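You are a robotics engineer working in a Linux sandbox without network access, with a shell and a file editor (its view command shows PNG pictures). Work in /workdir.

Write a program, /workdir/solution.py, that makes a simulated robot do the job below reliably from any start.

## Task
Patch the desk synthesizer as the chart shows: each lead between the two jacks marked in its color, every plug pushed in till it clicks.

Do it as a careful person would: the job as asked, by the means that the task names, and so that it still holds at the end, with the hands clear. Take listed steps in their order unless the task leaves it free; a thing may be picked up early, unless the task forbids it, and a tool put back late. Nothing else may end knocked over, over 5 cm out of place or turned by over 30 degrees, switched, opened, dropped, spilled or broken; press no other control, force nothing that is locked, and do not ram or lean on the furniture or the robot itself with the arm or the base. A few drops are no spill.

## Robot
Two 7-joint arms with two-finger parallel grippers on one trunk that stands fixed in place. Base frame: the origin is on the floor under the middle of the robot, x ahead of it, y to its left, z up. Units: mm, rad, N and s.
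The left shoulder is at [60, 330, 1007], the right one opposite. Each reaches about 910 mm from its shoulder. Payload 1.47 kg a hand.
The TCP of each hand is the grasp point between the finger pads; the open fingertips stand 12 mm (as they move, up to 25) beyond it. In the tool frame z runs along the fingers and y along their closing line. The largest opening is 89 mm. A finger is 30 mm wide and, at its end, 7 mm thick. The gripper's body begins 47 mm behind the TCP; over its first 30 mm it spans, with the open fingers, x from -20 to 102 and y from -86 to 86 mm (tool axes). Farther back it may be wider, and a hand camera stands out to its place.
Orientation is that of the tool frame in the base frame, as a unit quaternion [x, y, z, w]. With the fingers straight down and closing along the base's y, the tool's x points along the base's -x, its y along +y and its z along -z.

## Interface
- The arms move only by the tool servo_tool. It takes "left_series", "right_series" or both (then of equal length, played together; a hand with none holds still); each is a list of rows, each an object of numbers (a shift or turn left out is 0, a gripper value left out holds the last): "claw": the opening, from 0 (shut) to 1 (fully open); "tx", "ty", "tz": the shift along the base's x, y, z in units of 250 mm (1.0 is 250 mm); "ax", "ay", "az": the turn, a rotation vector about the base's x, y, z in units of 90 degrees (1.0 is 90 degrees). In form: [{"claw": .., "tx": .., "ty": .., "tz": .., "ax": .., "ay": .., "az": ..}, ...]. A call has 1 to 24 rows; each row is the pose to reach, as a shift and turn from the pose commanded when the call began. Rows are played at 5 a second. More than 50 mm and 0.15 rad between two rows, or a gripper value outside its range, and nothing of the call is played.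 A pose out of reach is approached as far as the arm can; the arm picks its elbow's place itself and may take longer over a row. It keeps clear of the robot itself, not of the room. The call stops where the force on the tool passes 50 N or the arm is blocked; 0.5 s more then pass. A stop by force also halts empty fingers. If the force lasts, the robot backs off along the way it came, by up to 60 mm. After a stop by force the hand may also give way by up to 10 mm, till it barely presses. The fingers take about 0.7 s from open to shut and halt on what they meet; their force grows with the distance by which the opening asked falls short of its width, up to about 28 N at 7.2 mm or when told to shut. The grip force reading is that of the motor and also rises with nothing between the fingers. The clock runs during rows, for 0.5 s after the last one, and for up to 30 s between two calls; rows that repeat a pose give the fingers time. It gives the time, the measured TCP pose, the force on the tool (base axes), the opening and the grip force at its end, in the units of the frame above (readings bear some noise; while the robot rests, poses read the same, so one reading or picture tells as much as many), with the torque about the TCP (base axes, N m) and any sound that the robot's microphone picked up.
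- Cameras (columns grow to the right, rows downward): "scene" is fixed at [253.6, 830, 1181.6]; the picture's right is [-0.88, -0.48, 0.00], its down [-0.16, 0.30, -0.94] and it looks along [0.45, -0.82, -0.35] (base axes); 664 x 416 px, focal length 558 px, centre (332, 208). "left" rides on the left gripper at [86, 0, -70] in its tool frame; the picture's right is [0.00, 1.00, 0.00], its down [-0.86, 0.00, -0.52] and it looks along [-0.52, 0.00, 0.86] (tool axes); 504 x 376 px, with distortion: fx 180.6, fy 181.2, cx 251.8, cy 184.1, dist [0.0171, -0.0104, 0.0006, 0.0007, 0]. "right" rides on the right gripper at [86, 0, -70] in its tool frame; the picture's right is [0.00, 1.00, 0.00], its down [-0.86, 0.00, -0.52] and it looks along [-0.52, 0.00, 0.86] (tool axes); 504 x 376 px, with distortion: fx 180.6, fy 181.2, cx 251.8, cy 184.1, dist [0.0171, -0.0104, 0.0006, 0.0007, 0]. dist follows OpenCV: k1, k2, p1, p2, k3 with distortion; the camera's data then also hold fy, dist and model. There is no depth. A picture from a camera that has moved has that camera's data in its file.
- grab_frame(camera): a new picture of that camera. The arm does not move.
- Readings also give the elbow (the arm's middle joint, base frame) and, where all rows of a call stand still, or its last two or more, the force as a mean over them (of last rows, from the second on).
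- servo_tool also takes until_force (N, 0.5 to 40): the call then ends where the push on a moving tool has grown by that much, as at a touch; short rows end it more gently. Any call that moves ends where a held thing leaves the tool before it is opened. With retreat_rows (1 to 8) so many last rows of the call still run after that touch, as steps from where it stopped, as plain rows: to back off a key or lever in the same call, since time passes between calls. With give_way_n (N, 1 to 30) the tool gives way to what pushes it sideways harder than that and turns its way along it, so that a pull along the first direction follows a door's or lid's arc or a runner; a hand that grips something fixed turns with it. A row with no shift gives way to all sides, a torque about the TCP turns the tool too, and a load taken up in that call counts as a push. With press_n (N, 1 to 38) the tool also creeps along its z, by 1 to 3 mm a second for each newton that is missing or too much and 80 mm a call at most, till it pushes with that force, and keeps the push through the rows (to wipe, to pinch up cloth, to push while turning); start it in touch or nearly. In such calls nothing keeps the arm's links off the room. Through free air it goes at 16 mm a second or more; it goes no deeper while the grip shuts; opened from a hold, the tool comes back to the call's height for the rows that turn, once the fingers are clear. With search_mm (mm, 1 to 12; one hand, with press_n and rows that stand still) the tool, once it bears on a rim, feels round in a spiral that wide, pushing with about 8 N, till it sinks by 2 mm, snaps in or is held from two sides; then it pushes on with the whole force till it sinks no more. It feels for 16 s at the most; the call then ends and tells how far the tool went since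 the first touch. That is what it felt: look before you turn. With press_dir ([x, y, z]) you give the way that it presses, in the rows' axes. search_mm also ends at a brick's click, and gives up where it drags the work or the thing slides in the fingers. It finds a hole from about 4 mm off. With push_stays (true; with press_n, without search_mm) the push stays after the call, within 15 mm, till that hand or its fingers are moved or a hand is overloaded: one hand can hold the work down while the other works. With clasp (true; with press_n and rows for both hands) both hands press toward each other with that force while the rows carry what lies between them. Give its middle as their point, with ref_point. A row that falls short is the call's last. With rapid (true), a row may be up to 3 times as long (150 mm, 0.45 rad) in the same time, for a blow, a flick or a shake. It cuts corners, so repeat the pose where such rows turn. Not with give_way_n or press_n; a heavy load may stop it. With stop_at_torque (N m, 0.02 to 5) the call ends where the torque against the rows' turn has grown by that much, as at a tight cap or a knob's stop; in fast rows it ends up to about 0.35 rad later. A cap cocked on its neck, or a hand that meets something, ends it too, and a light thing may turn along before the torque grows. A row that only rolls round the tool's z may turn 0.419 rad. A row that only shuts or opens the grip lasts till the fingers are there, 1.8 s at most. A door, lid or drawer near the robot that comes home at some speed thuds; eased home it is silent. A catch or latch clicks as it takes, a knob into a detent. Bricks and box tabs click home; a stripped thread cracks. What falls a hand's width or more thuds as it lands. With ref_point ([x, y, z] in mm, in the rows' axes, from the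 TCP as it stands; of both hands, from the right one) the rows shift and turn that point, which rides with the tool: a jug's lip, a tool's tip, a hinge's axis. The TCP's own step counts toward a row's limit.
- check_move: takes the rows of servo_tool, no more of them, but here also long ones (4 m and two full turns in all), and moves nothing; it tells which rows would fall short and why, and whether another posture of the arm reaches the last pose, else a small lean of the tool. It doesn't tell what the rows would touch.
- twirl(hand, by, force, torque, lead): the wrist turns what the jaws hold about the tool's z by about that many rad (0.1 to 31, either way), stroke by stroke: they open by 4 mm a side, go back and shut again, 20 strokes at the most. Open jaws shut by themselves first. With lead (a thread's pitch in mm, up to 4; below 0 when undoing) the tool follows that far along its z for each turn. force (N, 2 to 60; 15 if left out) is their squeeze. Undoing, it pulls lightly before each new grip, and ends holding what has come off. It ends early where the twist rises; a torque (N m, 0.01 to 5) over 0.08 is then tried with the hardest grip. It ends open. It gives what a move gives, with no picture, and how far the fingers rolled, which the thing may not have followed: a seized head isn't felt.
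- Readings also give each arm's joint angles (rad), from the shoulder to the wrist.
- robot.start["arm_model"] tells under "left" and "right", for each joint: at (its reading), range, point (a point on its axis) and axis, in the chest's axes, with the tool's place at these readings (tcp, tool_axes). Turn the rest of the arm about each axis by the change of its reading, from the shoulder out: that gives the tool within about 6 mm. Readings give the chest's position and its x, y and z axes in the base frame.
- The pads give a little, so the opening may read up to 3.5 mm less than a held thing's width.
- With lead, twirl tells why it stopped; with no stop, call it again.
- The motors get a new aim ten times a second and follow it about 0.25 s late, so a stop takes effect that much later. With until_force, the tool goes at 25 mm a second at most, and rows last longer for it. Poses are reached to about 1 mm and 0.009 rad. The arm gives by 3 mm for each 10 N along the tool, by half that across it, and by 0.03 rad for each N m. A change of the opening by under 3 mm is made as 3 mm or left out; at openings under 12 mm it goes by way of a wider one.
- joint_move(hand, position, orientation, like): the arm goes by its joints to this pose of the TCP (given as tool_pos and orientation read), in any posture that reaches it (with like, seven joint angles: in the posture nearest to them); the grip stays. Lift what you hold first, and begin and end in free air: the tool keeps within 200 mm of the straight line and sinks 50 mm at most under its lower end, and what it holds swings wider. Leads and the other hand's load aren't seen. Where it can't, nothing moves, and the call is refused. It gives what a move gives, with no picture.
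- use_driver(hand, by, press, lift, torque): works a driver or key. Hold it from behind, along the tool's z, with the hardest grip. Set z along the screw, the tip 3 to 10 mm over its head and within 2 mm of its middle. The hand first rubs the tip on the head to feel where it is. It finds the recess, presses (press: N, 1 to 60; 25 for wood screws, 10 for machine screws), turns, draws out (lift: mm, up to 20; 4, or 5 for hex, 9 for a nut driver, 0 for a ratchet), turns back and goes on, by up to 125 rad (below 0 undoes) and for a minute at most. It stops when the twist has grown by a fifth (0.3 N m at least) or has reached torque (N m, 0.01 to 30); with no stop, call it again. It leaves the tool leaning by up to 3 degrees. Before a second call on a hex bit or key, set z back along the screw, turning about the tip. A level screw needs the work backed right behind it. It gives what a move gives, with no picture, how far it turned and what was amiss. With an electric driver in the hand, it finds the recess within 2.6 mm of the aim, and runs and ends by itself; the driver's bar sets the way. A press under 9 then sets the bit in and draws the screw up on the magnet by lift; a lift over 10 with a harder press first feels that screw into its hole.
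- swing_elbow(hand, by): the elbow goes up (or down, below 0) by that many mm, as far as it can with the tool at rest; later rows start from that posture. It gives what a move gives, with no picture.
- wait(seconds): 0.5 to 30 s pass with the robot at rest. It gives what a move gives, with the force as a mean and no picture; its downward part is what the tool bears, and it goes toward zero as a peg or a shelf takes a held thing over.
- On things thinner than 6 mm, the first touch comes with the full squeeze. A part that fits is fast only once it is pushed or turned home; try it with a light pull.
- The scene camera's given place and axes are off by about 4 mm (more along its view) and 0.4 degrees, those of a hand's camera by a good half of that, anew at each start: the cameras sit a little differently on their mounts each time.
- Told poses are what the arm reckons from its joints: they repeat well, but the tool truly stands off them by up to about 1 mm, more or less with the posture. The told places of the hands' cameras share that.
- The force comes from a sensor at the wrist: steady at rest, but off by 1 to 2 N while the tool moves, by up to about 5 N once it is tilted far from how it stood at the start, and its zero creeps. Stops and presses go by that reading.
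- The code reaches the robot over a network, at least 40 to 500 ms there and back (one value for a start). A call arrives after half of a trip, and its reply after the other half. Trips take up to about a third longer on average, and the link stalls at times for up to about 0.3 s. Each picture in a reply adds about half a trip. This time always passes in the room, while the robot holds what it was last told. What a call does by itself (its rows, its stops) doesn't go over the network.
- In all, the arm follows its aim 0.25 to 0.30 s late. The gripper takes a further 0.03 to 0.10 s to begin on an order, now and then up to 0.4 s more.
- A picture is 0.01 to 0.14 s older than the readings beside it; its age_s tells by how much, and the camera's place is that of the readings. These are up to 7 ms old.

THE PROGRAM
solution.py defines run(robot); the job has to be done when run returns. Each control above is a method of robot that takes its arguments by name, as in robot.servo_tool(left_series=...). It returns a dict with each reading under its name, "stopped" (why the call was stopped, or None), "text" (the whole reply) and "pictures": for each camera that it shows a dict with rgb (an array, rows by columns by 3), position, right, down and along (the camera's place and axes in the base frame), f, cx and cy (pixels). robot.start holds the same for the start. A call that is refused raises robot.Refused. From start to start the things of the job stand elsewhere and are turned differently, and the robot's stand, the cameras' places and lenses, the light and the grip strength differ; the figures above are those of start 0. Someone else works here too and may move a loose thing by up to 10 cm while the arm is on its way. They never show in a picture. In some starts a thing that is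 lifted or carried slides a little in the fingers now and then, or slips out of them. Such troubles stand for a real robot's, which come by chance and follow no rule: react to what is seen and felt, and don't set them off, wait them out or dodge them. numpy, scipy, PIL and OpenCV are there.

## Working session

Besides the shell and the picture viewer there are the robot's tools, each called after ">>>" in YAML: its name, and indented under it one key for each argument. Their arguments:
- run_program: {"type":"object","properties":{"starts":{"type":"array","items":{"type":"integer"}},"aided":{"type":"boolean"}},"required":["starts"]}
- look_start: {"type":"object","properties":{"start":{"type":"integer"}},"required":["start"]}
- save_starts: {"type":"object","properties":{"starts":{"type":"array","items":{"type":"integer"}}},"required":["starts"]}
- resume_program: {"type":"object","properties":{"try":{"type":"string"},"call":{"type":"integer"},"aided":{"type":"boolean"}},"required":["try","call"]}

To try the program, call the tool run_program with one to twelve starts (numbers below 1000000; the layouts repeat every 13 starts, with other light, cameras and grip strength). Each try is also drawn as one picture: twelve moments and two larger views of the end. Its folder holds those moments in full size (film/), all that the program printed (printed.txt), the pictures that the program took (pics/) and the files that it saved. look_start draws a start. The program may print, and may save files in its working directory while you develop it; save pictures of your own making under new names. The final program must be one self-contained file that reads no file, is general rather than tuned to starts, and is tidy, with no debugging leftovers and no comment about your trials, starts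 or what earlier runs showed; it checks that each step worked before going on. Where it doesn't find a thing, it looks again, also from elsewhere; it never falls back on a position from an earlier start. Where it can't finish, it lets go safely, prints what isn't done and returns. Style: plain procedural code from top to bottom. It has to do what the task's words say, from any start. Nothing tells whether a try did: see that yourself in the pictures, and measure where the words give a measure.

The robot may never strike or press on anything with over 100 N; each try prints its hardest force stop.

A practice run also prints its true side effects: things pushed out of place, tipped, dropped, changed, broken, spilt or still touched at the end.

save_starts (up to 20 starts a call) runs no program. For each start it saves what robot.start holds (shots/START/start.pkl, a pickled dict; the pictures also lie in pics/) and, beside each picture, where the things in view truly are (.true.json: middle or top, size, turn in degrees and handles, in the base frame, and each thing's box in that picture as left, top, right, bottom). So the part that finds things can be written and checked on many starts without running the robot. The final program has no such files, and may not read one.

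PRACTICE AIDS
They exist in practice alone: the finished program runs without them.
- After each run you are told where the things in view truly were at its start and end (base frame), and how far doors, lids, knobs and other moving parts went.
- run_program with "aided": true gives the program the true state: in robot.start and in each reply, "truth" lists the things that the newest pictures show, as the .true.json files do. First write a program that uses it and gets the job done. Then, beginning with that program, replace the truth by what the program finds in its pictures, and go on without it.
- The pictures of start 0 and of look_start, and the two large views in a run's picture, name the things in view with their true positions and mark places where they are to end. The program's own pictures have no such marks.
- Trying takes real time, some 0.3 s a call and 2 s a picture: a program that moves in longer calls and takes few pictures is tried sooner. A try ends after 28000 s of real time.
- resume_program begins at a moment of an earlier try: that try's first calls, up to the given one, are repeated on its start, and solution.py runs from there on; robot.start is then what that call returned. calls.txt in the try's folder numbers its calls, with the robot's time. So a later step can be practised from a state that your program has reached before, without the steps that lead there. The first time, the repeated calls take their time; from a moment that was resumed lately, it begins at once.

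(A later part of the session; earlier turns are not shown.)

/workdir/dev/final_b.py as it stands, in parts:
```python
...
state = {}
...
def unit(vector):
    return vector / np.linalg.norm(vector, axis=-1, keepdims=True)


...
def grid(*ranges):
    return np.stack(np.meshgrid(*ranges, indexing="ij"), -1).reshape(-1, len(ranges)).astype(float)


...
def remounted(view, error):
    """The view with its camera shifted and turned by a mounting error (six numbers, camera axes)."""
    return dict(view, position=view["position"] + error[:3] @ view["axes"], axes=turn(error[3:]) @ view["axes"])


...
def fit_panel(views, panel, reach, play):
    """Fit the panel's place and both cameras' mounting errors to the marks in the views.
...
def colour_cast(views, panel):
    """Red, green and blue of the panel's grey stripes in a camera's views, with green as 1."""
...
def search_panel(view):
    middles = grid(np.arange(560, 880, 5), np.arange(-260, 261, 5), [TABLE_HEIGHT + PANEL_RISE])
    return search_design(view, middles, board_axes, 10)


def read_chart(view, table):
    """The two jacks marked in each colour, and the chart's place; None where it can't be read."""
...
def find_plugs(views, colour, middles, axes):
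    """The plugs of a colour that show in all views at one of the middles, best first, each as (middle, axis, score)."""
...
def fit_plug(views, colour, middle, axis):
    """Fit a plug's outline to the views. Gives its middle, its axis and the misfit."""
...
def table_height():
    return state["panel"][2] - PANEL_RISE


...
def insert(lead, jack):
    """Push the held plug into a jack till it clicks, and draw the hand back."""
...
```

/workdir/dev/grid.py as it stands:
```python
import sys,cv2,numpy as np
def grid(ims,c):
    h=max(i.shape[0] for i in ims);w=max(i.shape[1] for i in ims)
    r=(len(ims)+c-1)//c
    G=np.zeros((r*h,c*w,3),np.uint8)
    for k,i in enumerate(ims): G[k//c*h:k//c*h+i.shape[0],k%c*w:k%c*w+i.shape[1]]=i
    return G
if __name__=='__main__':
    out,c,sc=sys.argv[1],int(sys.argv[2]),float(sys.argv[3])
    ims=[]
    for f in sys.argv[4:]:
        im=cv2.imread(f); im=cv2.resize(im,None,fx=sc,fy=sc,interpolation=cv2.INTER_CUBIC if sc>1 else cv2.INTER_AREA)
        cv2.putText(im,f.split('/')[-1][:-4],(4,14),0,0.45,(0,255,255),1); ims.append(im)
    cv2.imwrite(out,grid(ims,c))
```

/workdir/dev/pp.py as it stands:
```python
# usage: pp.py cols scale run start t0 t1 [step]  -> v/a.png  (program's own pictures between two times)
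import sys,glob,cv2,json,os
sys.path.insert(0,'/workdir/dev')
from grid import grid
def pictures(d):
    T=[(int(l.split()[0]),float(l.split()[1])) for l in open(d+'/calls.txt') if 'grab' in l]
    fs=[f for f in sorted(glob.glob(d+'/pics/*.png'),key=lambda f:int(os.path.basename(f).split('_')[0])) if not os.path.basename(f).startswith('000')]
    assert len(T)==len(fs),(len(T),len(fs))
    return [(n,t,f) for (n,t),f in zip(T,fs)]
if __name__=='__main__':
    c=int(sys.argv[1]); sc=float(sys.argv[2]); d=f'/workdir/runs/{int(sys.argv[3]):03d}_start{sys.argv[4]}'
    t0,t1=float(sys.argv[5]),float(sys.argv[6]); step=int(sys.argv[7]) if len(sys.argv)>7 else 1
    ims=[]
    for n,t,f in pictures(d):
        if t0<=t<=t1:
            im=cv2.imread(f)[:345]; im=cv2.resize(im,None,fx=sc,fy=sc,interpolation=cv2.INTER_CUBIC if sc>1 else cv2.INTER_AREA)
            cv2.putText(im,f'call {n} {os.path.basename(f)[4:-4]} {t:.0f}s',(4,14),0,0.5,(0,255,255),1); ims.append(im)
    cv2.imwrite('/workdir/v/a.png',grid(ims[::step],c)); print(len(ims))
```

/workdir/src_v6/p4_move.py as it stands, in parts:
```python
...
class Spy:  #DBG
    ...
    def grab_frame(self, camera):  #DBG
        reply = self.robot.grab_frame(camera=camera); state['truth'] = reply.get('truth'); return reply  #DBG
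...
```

View /workdir/v/a.png

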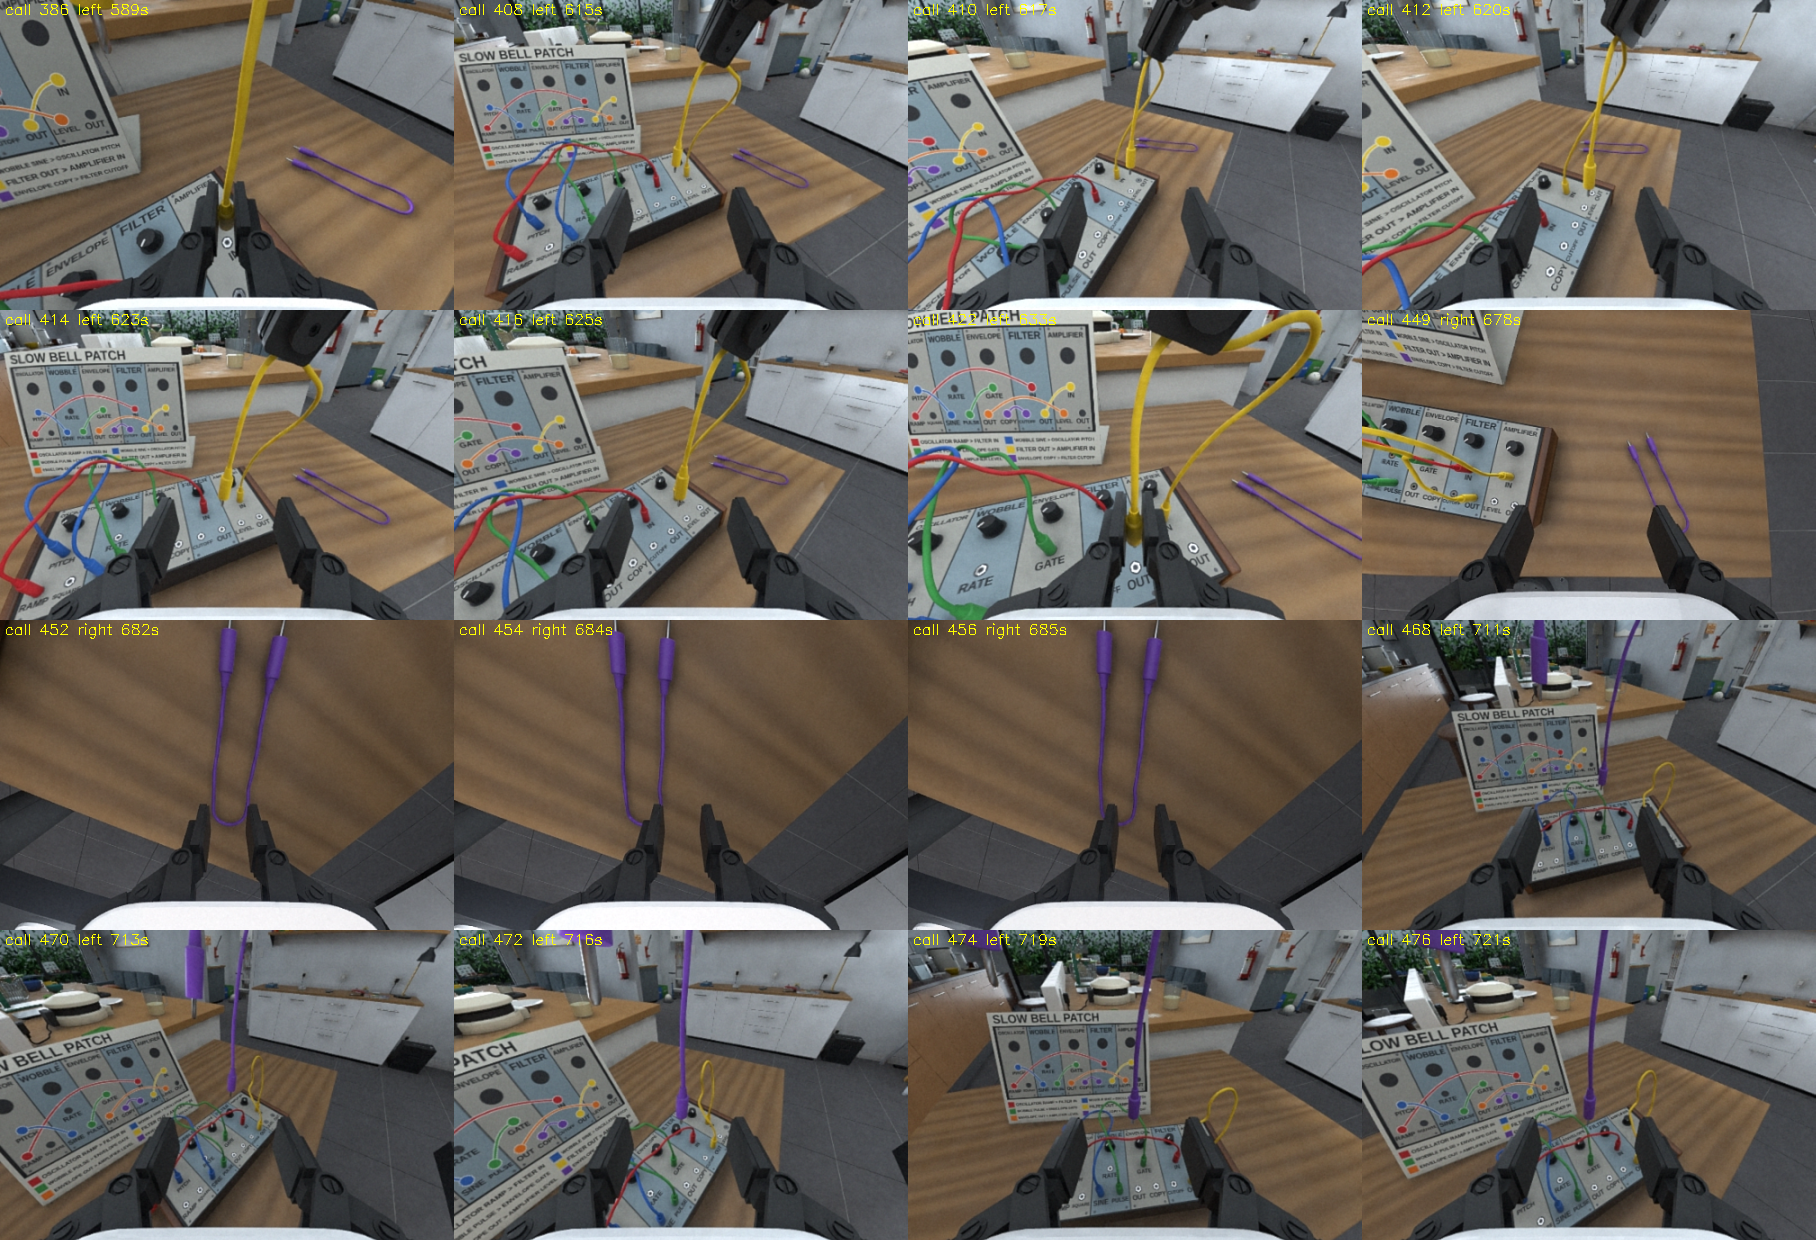

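```bash
cd /workdir && cat > solution.py <<'EOF'
import numpy as np, cv2
def run(robot):
    r = robot.start
    print(r["stopped"])
    for h in ("left", "right"):
        print(h, r[h + "_tool_pos"], r[h + "_orientation"], r[h + "_contact_force"], r[h + "_opening"], r[h + "_joint angles"], r[h + "_elbow"])
    for c in ("scene", "left", "right"):
        p = robot.grab_frame(camera=c)["pictures"][c]
        cv2.imwrite(f"a_{c}.png", p["rgb"][..., ::-1])
EOF
cp solution.py dev/peek.py; sed -n 436,452p runs/047_start206/calls.txt
```

```text
436 649.0 s servo_tool
437 650.6 s servo_tool
438 652.8 s servo_tool
439 654.8 s servo_tool
440 656.3 s servo_tool
441 657.3 s servo_tool
442 662.7 s servo_tool
443 663.7 s servo_tool
444 668.0 s servo_tool
445 669.4 s servo_tool
446 674.0 s joint_move
447 676.1 s servo_tool
448 677.4 s servo_tool
449 677.5 s grab_frame
450 680.7 s servo_tool
451 682.2 s servo_tool
452 682.3 s grab_frame
```

>>> resume_program:
  try: "047_start206"
  call: 444

```text
start 206: the program ran to its end; ended at 669 s after 3 calls; force stops 0; side effects: none; picture: runs/048_start206/film.png
truly, at the start (base frame, mm): red patch lead middle [705.0, 251.0, 743.0]; red plug middle [811.0, 263.0, 746.0], turned -95.0 degrees; red plug middle [808.0, 223.0, 746.0], turned -95.0 degrees; blue patch lead middle [767.0, -477.0, 747.0]; blue plug middle [873.0, -489.0, 746.0], turned -109.0 degrees; blue plug middle [860.0, -527.0, 746.0], turned -109.0 degrees; green patch lead middle [650.0, 121.0, 743.0]; green plug middle [744.0, 171.0, 746.0], turned -73.0 degrees; green plug middle [755.0, 132.0, 746.0], turned -73.0 degrees; yellow patch lead middle [707.0, -413.0, 743.0]; yellow plug middle [792.0, -350.0, 746.0], turned -62.0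 degrees; yellow plug middle [811.0, -385.0, 746.0], turned -62.0 degrees; orange patch lead middle [506.0, 299.0, 742.0]; orange plug middle [609.0, 328.0, 746.0], turned -85.0 degrees; orange plug middle [613.0, 288.0, 746.0], turned -85.0 degrees; purple patch lead middle [633.0, -496.0, 743.0]
truly, at the end (base frame, mm): red patch lead middle [660.0, -57.0, 879.0]; red plug middle [604.0, 45.0, 808.0], turned -119.0 degrees; red plug middle [660.0, -173.0, 808.0], turned -114.0 degrees; blue patch lead middle [673.0, -11.0, 880.0]; blue plug middle [649.0, 31.0, 808.0], turned -60.0 degrees; blue plug middle [608.0, -22.0, 808.0], turned -71.0 degrees; green patch lead middle [684.0, -60.0, 871.0]; green plug middle [657.0, -105.0, 808.0], turned 68.0 degrees; green plug middle [610.0, -56.0, 808.0], turned 60.0 degrees; yellow patch lead middle [661.0, -220.0, 904.0]; yellow plug middle [618.0, -192.0, 808.0], turned -52.0 degrees; yellow plug middle [664.0, -241.0, 808.0], turned -71.0 degrees; orange patch lead middle [506.0, 299.0, 742.0]; orange plug middle [609.0, 328.0, 746.0], turned -85.0 degrees; orange plug middle [613.0, 288.0, 746.0], turned -86.0 degrees; purple patch lead middle [633.0, -496.0, 743.0]
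None
left [502.5, -164.5, 889.2] [0.775, -0.09, 0.621, 0.072] [0.6, -0.3, 0.5] 19.6 [2.128, 1.691, -1.307, 1.857, 1.597, 0.005, 0.168] [-50.1, 57.9, 957.9]
right [599.8, -349.8, 1030.4] [0.954, 0.002, 0.298, 0.002] [-0.6, 0.5, -0.7] 30.0 [-0.459, -0.175, 0.414, 2.283, 0.209, 0.419, -0.199] [66.0, -310.0, 1304.0]
```

>>> resume_program:
  try: "047_start206"
  call: 445

```text
start 206: the program ran to its end; ended at 670 s after 3 calls; force stops 0; side effects: none; picture: runs/049_start206/film.png
truly, at the start (base frame, mm): red patch lead middle [705.0, 251.0, 743.0]; red plug middle [811.0, 263.0, 746.0], turned -95.0 degrees; red plug middle [808.0, 223.0, 746.0], turned -95.0 degrees; blue patch lead middle [767.0, -477.0, 747.0]; blue plug middle [873.0, -489.0, 746.0], turned -109.0 degrees; blue plug middle [860.0, -527.0, 746.0], turned -109.0 degrees; green patch lead middle [650.0, 121.0, 743.0]; green plug middle [744.0, 171.0, 746.0], turned -73.0 degrees; green plug middle [755.0, 132.0, 746.0], turned -73.0 degrees; yellow patch lead middle [707.0, -413.0, 743.0]; yellow plug middle [792.0, -350.0, 746.0], turned -62.0 degrees; yellow plug middle [811.0, -385.0, 746.0], turned -62.0 degrees; orange patch lead middle [506.0, 299.0, 742.0]; orange plug middle [609.0, 328.0, 746.0], turned -85.0 degrees; orange plug middle [613.0, 288.0, 746.0], turned -85.0 degrees; purple patch lead middle [633.0, -496.0, 743.0]
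truly, at the end (base frame, mm): red patch lead middle [660.0, -57.0, 879.0]; red plug middle [604.0, 45.0, 808.0], turned -119.0 degrees; red plug middle [660.0, -173.0, 808.0], turned -114.0 degrees; blue patch lead middle [673.0, -11.0, 880.0]; blue plug middle [649.0, 31.0, 808.0], turned -60.0 degrees; blue plug middle [608.0, -22.0, 808.0], turned -71.0 degrees; green patch lead middle [684.0, -60.0, 871.0]; green plug middle [657.0, -105.0, 808.0], turned 68.0 degrees; green plug middle [610.0, -56.0, 808.0], turned 60.0 degrees; yellow patch lead middle [661.0, -220.0, 904.0]; yellow plug middle [618.0, -192.0, 808.0], turned -52.0 degrees; yellow plug middle [664.0, -241.0, 808.0], turned -71.0 degrees; orange patch lead middle [506.0, 299.0, 742.0]; orange plug middle [609.0, 328.0, 746.0], turned -85.0 degrees; orange plug middle [613.0, 288.0, 746.0], turned -86.0 degrees; purple patch lead middle [633.0, -496.0, 743.0]
None
left [504.9, -145.6, 893.0] [0.775, -0.091, 0.621, 0.072] [1.0, -0.4, 0.4] 19.6 [2.14, 1.696, -1.316, 1.873, 1.831, 0.019, -0.059] [-53.1, 58.9, 956.9]
right [599.8, -349.7, 1030.1] [0.954, 0.003, 0.298, 0.001] [-0.7, 0.5, -0.7] 30.0 [-0.459, -0.173, 0.414, 2.283, 0.209, 0.419, -0.199] [66.0, -310.0, 1304.0]
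```

```bash
cd /workdir && python dev/pp.py 4 0.9 47 202 405 500
```

```text
14
```

View /workdir/v/a.png

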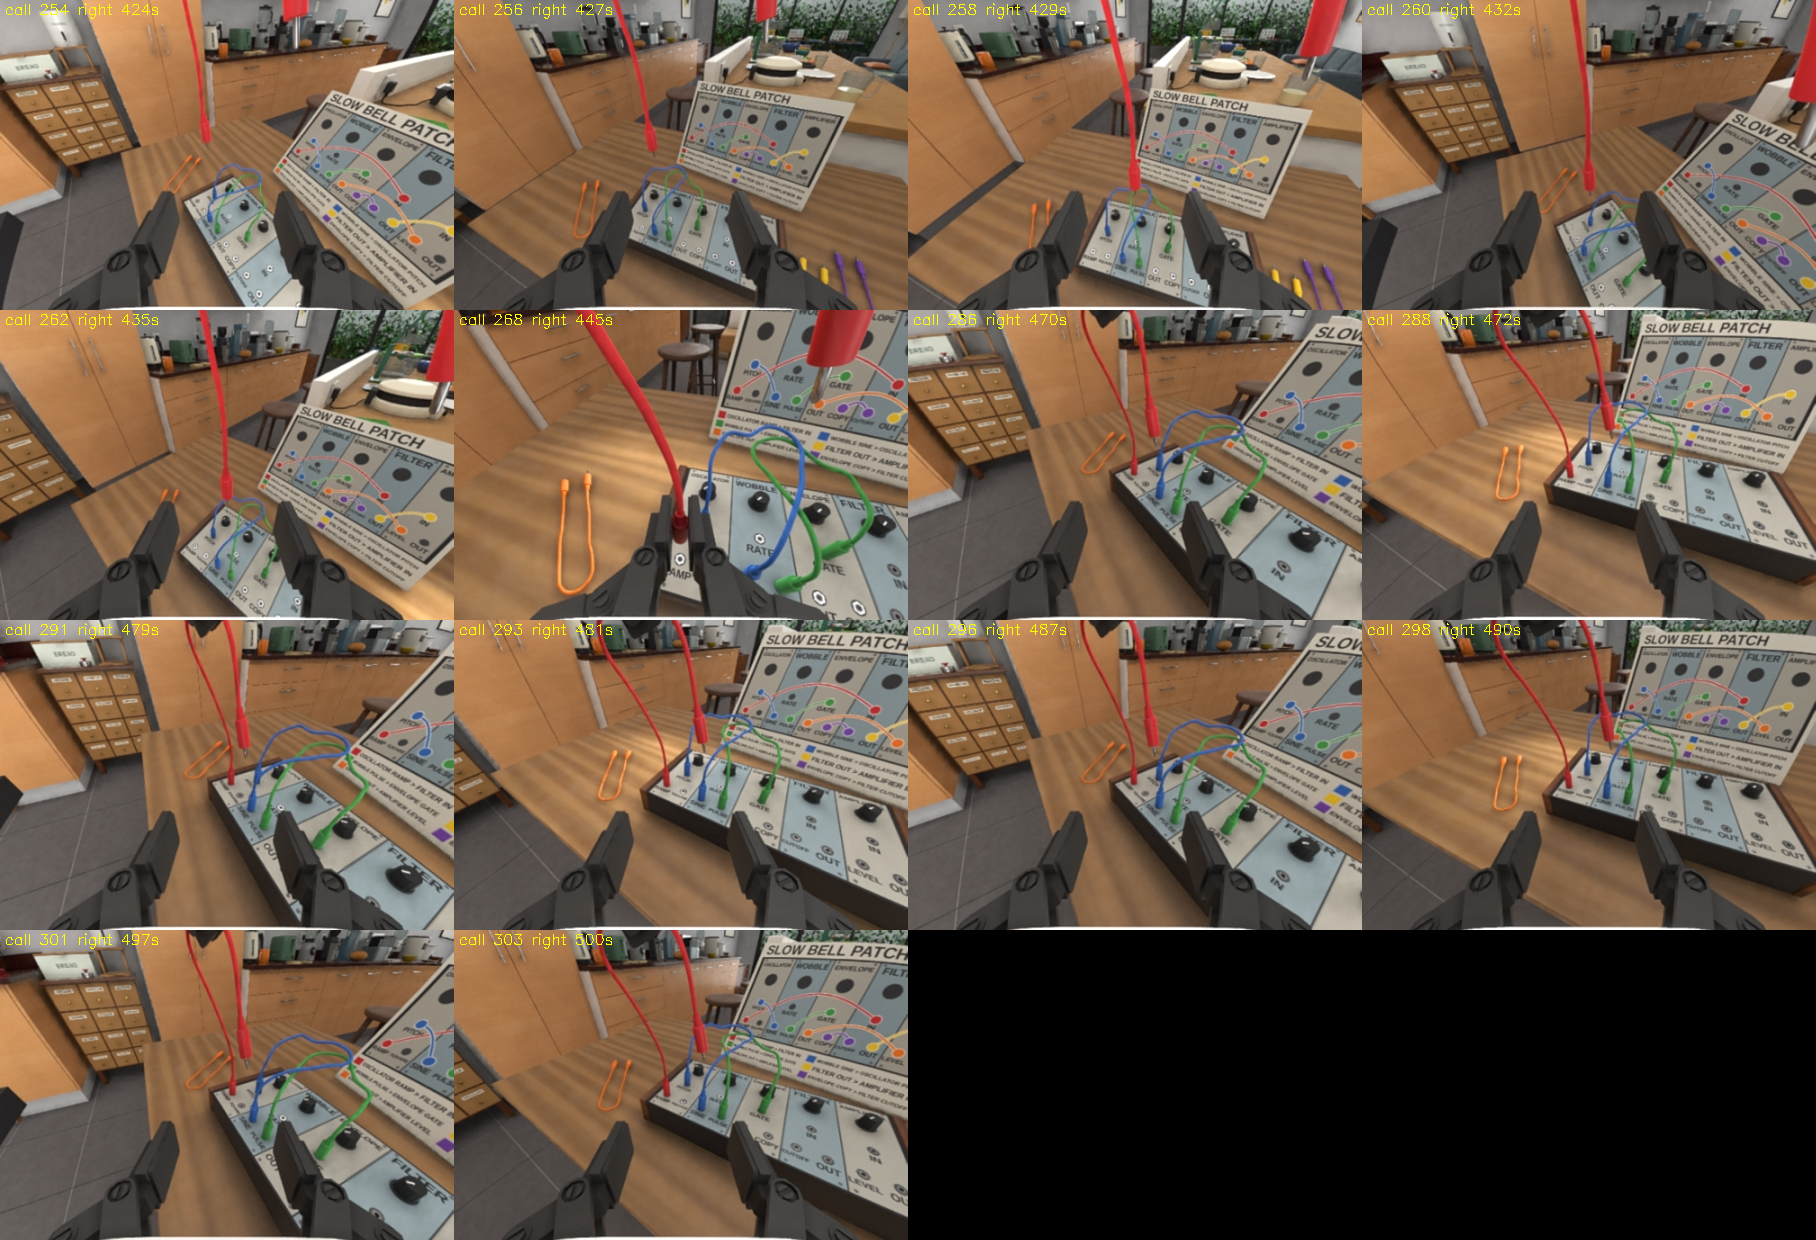

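```bash
cd /workdir && cat > dev/rp.py <<'EOF'
import sys,json,cv2,numpy as np
sys.path.insert(0,'/workdir/dev')
import final_b as S, pp
def load(f):
    j=json.load(open(f[:-4]+'.json')); hand=f.split('_')[-1][:-4]
    return dict(j,hand=hand,rgb=cv2.imread(f)[...,::-1].copy(),position=np.array(j['position'],float),axes=np.array([j['right'],j['down'],j['along']],float))
def tool(v):
    # tool pose from the camera pose
    C=np.array([[0,1,0],[-0.857,0,-0.515],[-0.515,0,0.857]])
    R=v['axes'].T@C
    return v['position']-R@[86,0,-70],R
def setup(d,S=S):
    P=pp.pictures(d); V=[load(f) for _,_,f in P[:16]]
    S.state.update(mounts={h:np.zeros(6) for h in S.SIDE})
    p=S.search_panel(V[2]); fv=V[3:6]
    p=max((S.fit_panel([v],p,18,1) for v in fv),key=lambda f:f[2])[0]; p=S.fit_panel(fv,p,6,1)[0]
    S.state['panel'],S.state['mounts'],n=S.fit_panel(V[6:16],p,8,1)
    S.state['casts']={h:S.colour_cast([v for v in V[6:16] if v['hand']==h],S.state['panel']) for h in S.SIDE}
    for v in V[6:16][::-1]:
        r=S.read_chart(S.remounted(v,S.state['mounts'][v['hand']]),S.table_height())
        if r: S.state['chart']=r[1]; break
    return P
def view(f,S=S):
    v=load(f); return S.remounted(v,S.state['mounts'][v['hand']])
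EOF
cat > /tmp/t.py <<'EOF'
import sys; sys.path.insert(0,'/workdir/dev')
from rp import *
np.set_printoptions(precision=2,suppress=True)
d='/workdir/runs/047_start202'; P=setup(d); print(S.state['panel'],S.state['casts'])
by={n:f for n,t,f in P}
for a,b in ((254,256),(286,288),(291,293),(296,298)):
    vs=[view(by[a]),view(by[b])]
    p,R=tool(load(by[a])); h=S.unit(R[:,2]*[1,1,0]); place=p+115*h-(10+.25*115)*S.UP
    middles=place+S.grid(*[np.arange(-r,r+1,3) for r in (120,120,90)])
    pl=S.find_plugs(vs,'red',middles,S.HANGING_AXES)
    print(a,'place',place)
    for m,ax,sc in pl:
        f=S.fit_plug(vs,'red',m,ax); print('   ',m,ax,round(sc,2),'fit',f[0],f[1],round(f[2],3),'off',f[0]-place)
EOF
python /tmp/t.py; python dev/pp.py 6 0.6 47 203 380 1150 2
```

```text
[694.39   4.88 796.1    0.04] {'left': array([1.03, 1.  , 0.95], dtype=float32), 'right': array([1.04, 1.  , 0.92], dtype=float32)}
254 place [ 649.14   29.13 1016.6 ]
    [ 637.14   62.13 1040.6 ] [ 0.  0. -1.] 1.0 fit [ 637.39   62.63 1044.05] [ 0.05 -0.02 -1.  ] 0.026 off [-11.75  33.5   27.45]
    [ 628.14   53.13 1058.6 ] [-0.24 -0.24 -0.94] 0.62 fit [ 637.44   62.7  1044.06] [ 0.03 -0.03 -1.  ] 0.029 off [-11.7   33.57  27.46]
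286 place [604.92 104.18 852.06]
    [613.92  86.18 915.06] [ 0.   -0.24 -0.97] 1.0 fit [615.72  87.74 917.3 ] [ 0.13 -0.21 -0.97] 0.036 off [ 10.8  -16.44  65.23]
    [637.92 158.18 807.06] [ 0.  0. -1.] 0.96 fit [636.47 157.12 808.02] [-0.03 -0.01 -1.  ] 0.074 off [ 31.56  52.94 -44.04]
291 place [605.17 103.44 851.99]
    [611.17  85.44 920.99] [ 0.   -0.24 -0.97] 0.97 fit [614.78  86.96 917.75] [ 0.13 -0.21 -0.97] 0.05 off [  9.61 -16.48  65.76]
    [635.17 154.44 806.99] [ 0.  0. -1.] 0.92 fit [635.49 155.98 808.81] [-0.03  0.   -1.  ] 0.07 off [ 30.32  52.54 -43.18]
296 place [605.   102.9  851.88]
    [614.    87.9  917.88] [ 0.   -0.24 -0.97] 1.0 fit [615.96  88.03 917.13] [ 0.12 -0.22 -0.97] 0.041 off [ 10.96 -14.87  65.26]
    [635.   156.9  803.88] [ 0.  0. -1.] 0.92 fit [636.87 157.62 806.98] [-0.07 -0.08 -0.99] 0.066 off [ 31.87  54.72 -44.9 ]
129
```

View /workdir/v/a.png

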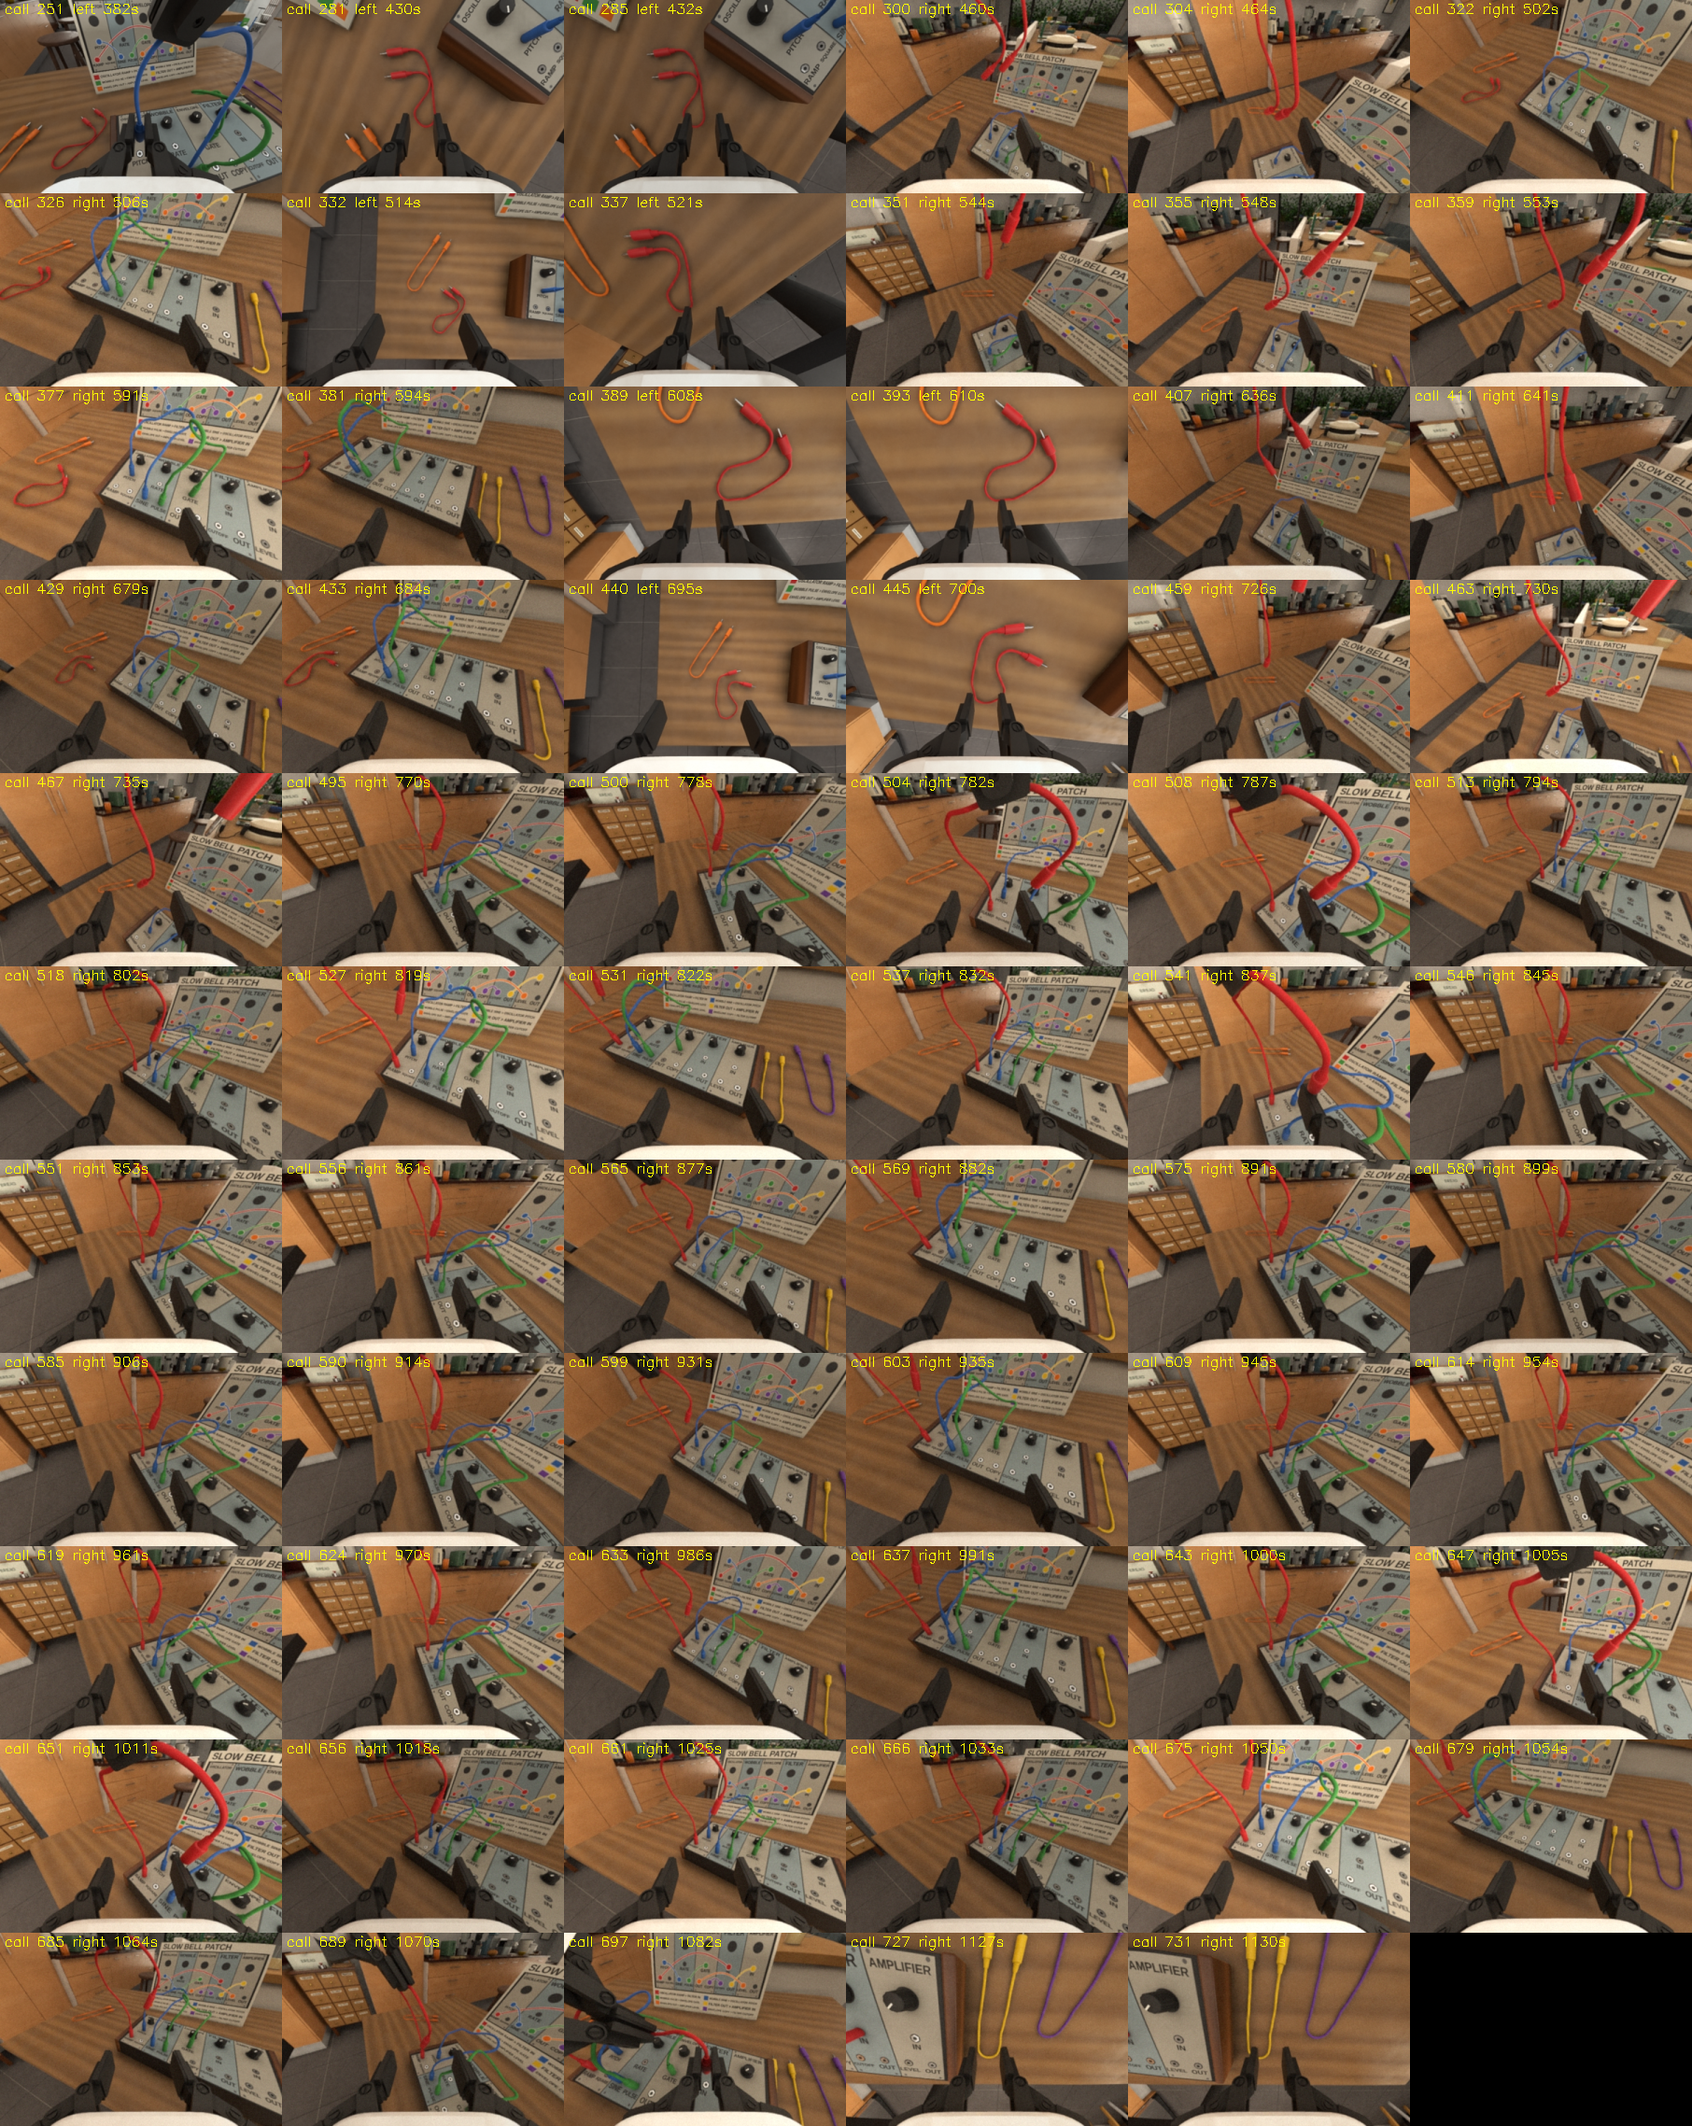

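```bash
cd /workdir && cat > /tmp/t.py <<'EOF'
import sys; sys.path.insert(0,'/workdir/dev')
from rp import *
np.set_printoptions(precision=2,suppress=True)
d='/workdir/runs/047_start203'; P=setup(d); print(S.state['panel'],S.state['casts'])
by={n:f for n,t,f in P}
print([n for n,t,f in P if 450<t<830 or 995<t<1085])
for ns,dist in (((298,300),115),((302,304,306),65),((351,353),115),((355,357,359),65),((405,407),115),((409,411,413),65),((459,461),115),((463,465,467),65),((495,497),115),((500,502),115),((504,506,508),65),((511,513),115),((535,537),115),((539,541,543),65),((643,645),115),((647,649,651),65),((683,685),115),((687,689,691),65)):
    try: vs=[view(by[a]) for a in ns]
    except KeyError: print('no',ns); continue
    p,R=tool(load(by[ns[0]])); h=S.unit(R[:,2]*[1,1,0]); place=p+dist*h-(10+.25*dist)*S.UP
    middles=place+S.grid(*[np.arange(-r,r+1,3) for r in ((90,90,90) if dist>100 else (24,24,15))])
    pl=S.find_plugs(vs,'red',middles,S.HANGING_AXES)
    print(ns,'place',place)
    for m,ax,sc in pl:
        f=S.fit_plug(vs,'red',m,ax); print('   ',ax,round(sc,2),'fit',f[0],f[1],round(f[2],3),'off',f[0]-place)
EOF
python /tmp/t.py; python dev/pp.py 3 1.2 47 203 776 790
```

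```text
[ 671.1  -102.22  796.04   -0.14] {'left': array([1.05, 1.  , 0.89], dtype=float32), 'right': array([1.11, 1.  , 0.84], dtype=float32)}
[298, 300, 302, 304, 306, 322, 324, 326, 328, 332, 335, 337, 339, 351, 353, 355, 357, 359, 375, 377, 379, 381, 386, 389, 391, 393, 405, 407, 409, 411, 413, 429, 431, 433, 435, 440, 443, 445, 447, 459, 461, 463, 465, 467, 473, 495, 497, 500, 502, 504, 506, 508, 511, 513, 516, 518, 525, 527, 529, 531, 535, 643, 645, 647, 649, 651, 654, 656, 659, 661, 664, 666, 673, 675, 677, 679, 683, 685, 687, 689, 691, 697]
(298, 300) place [ 648.57   29.54 1016.15]
    [ 0.   0.6 -0.8] 0.99 fit [ 656.16   34.57 1070.58] [ 0.05  0.63 -0.77] 0.045 off [ 7.6   5.03 54.43]
    [ 0.2   0.59 -0.78] 0.94 fit [ 658.97    1.97 1091.1 ] [-0.    0.55 -0.83] 0.053 off [ 10.4  -27.57  74.95]
(302, 304, 306) place [ 655.69   36.05 1070.09]
    [ 0.   0.6 -0.8] 0.98 fit [ 655.6    34.54 1070.53] [ 0.03  0.62 -0.78] 0.026 off [-0.09 -1.51  0.44]
    [-0.37  0.56 -0.74] 0.71 fit [ 655.32   34.31 1070.86] [ 0.03  0.62 -0.79] 0.064 off [-0.37 -1.74  0.77]
(351, 353) place [ 649.81   29.92 1016.44]
    [ 0.2   0.59 -0.78] 0.99 fit [ 655.46   35.33 1054.55] [ 0.21  0.57 -0.79] 0.026 off [ 5.65  5.4  38.11]
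    [ 0.    0.45 -0.89] 0.65 fit [ 655.07   34.78 1055.11] [ 0.21  0.56 -0.8 ] 0.044 off [ 5.26  4.85 38.67]
(355, 357, 359) place [ 654.72   37.13 1054.52]
    [ 0.22  0.44 -0.87] 0.86 fit [ 655.3    35.44 1053.59] [ 0.21  0.54 -0.81] 0.028 off [ 0.57 -1.69 -0.93]
    [-0.2   0.59 -0.78] 0.55 fit [ 654.83   35.02 1054.28] [ 0.2   0.56 -0.81] 0.072 off [ 0.11 -2.11 -0.24]
(405, 407) place [ 649.64   30.53 1016.52]
    [ 0.  -0.6 -0.8] 1.0 fit [ 652.71   28.52 1055.31] [-0.02 -0.62 -0.79] 0.038 off [ 3.07 -2.01 38.79]
    [ 0.2  -0.59 -0.78] 0.83 fit [ 651.96  -21.5  1112.43] [-0.01 -0.67 -0.74] 0.048 off [  2.31 -52.03  95.92]
(409, 411, 413) place [ 652.57   29.55 1054.59]
    [ 0.  -0.6 -0.8] 1.0 fit [ 652.66   28.7  1054.1 ] [-0.02 -0.59 -0.8 ] 0.031 off [ 0.09 -0.86 -0.49]
(459, 461) place [ 649.63   30.24 1015.46]
    [ 0.    0.45 -0.89] 0.97 fit [ 653.97   46.66 1044.51] [ 0.19  0.57 -0.8 ] 0.029 off [ 4.34 16.42 29.05]
    [ 0.37  0.56 -0.74] 0.83 fit [ 654.01   46.86 1044.2 ] [ 0.18  0.58 -0.79] 0.017 off [ 4.38 16.62 28.73]
(463, 465, 467) place [ 654.1    48.05 1042.99]
    [ 0.   0.6 -0.8] 0.94 fit [ 654.63   47.31 1043.06] [ 0.19  0.56 -0.81] 0.037 off [ 0.53 -0.74  0.07]
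    [ 0.22  0.44 -0.87] 0.76 fit [ 654.7    47.2  1043.17] [ 0.19  0.55 -0.81] 0.021 off [ 0.6  -0.85  0.19]
(495, 497) place [606.29  12.04 854.76]
    [ 0.  0. -1.] 0.97 fit [642.62  58.21 807.75] [-0.06 -0.03 -1.  ] 0.056 off [ 36.34  46.17 -47.01]
    [ 0.22  0.44 -0.87] 0.95 fit [619.99  -6.58 923.66] [-0.04  0.3  -0.95] 0.038 off [ 13.7  -18.62  68.9 ]
(500, 502) place [606.39  11.09 854.73]
    [ 0.    0.24 -0.97] 1.0 fit [619.22  -7.58 924.55] [-0.03  0.31 -0.95] 0.054 off [ 12.83 -18.67  69.82]
    [ 0.  0. -1.] 0.93 fit [641.63  57.08 808.77] [-0.02  0.   -1.  ] 0.067 off [ 35.25  45.99 -45.96]
(504, 506, 508) place [636.89  61.44 875.9 ]
(511, 513) place [606.35  11.76 855.17]
    [ 0.22  0.44 -0.87] 0.96 fit [619.69  -6.41 924.07] [-0.03  0.33 -0.94] 0.035 off [ 13.34 -18.17  68.89]
    [ 0.  0. -1.] 0.92 fit [642.13  57.88 808.78] [-0.03 -0.   -1.  ] 0.06 off [ 35.78  46.12 -46.4 ]
(535, 537) place [605.66  11.53 854.92]
    [ 0.22  0.44 -0.87] 0.97 fit [619.16  -5.89 923.74] [-0.03  0.34 -0.94] 0.033 off [ 13.5  -17.42  68.83]
    [ 0.  0. -1.] 0.96 fit [641.39  57.41 809.01] [-0.03  0.01 -1.  ] 0.066 off [ 35.72  45.88 -45.91]
(539, 541, 543) place [637.6   62.52 874.86]
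(643, 645) place [606.19  12.   856.04]
    [ 0.  0. -1.] 0.95 fit [641.72  57.62 809.13] [-0.01 -0.   -1.  ] 0.06 off [ 35.53  45.62 -46.91]
    [-0.24  0.24 -0.94] 0.93 fit [617.75  -4.78 923.62] [-0.04  0.36 -0.93] 0.044 off [ 11.56 -16.78  67.58]
(647, 649, 651) place [636.58  61.25 874.79]
(683, 685) place [606.39  12.47 855.5 ]
    [ 0.    0.45 -0.89] 1.0 fit [615.1   0.6 916.9] [-0.05  0.39 -0.92] 0.047 off [  8.72 -11.87  61.41]
    [ 0.  0. -1.] 0.94 fit [641.25  57.15 809.42] [-0.    0.02 -1.  ] 0.059 off [ 34.86  44.68 -46.08]
(687, 689, 691) place [614.7    0.74 915.8 ]
    [ 0.    0.45 -0.89] 0.85 fit [615.61   0.44 917.59] [-0.05  0.38 -0.92] 0.069 off [ 0.9  -0.3   1.79]
    [-0.44  0.22 -0.87] 0.6 fit [615.64   0.42 917.29] [-0.03  0.36 -0.93] 0.089 off [ 0.94 -0.32  1.49]
5
```

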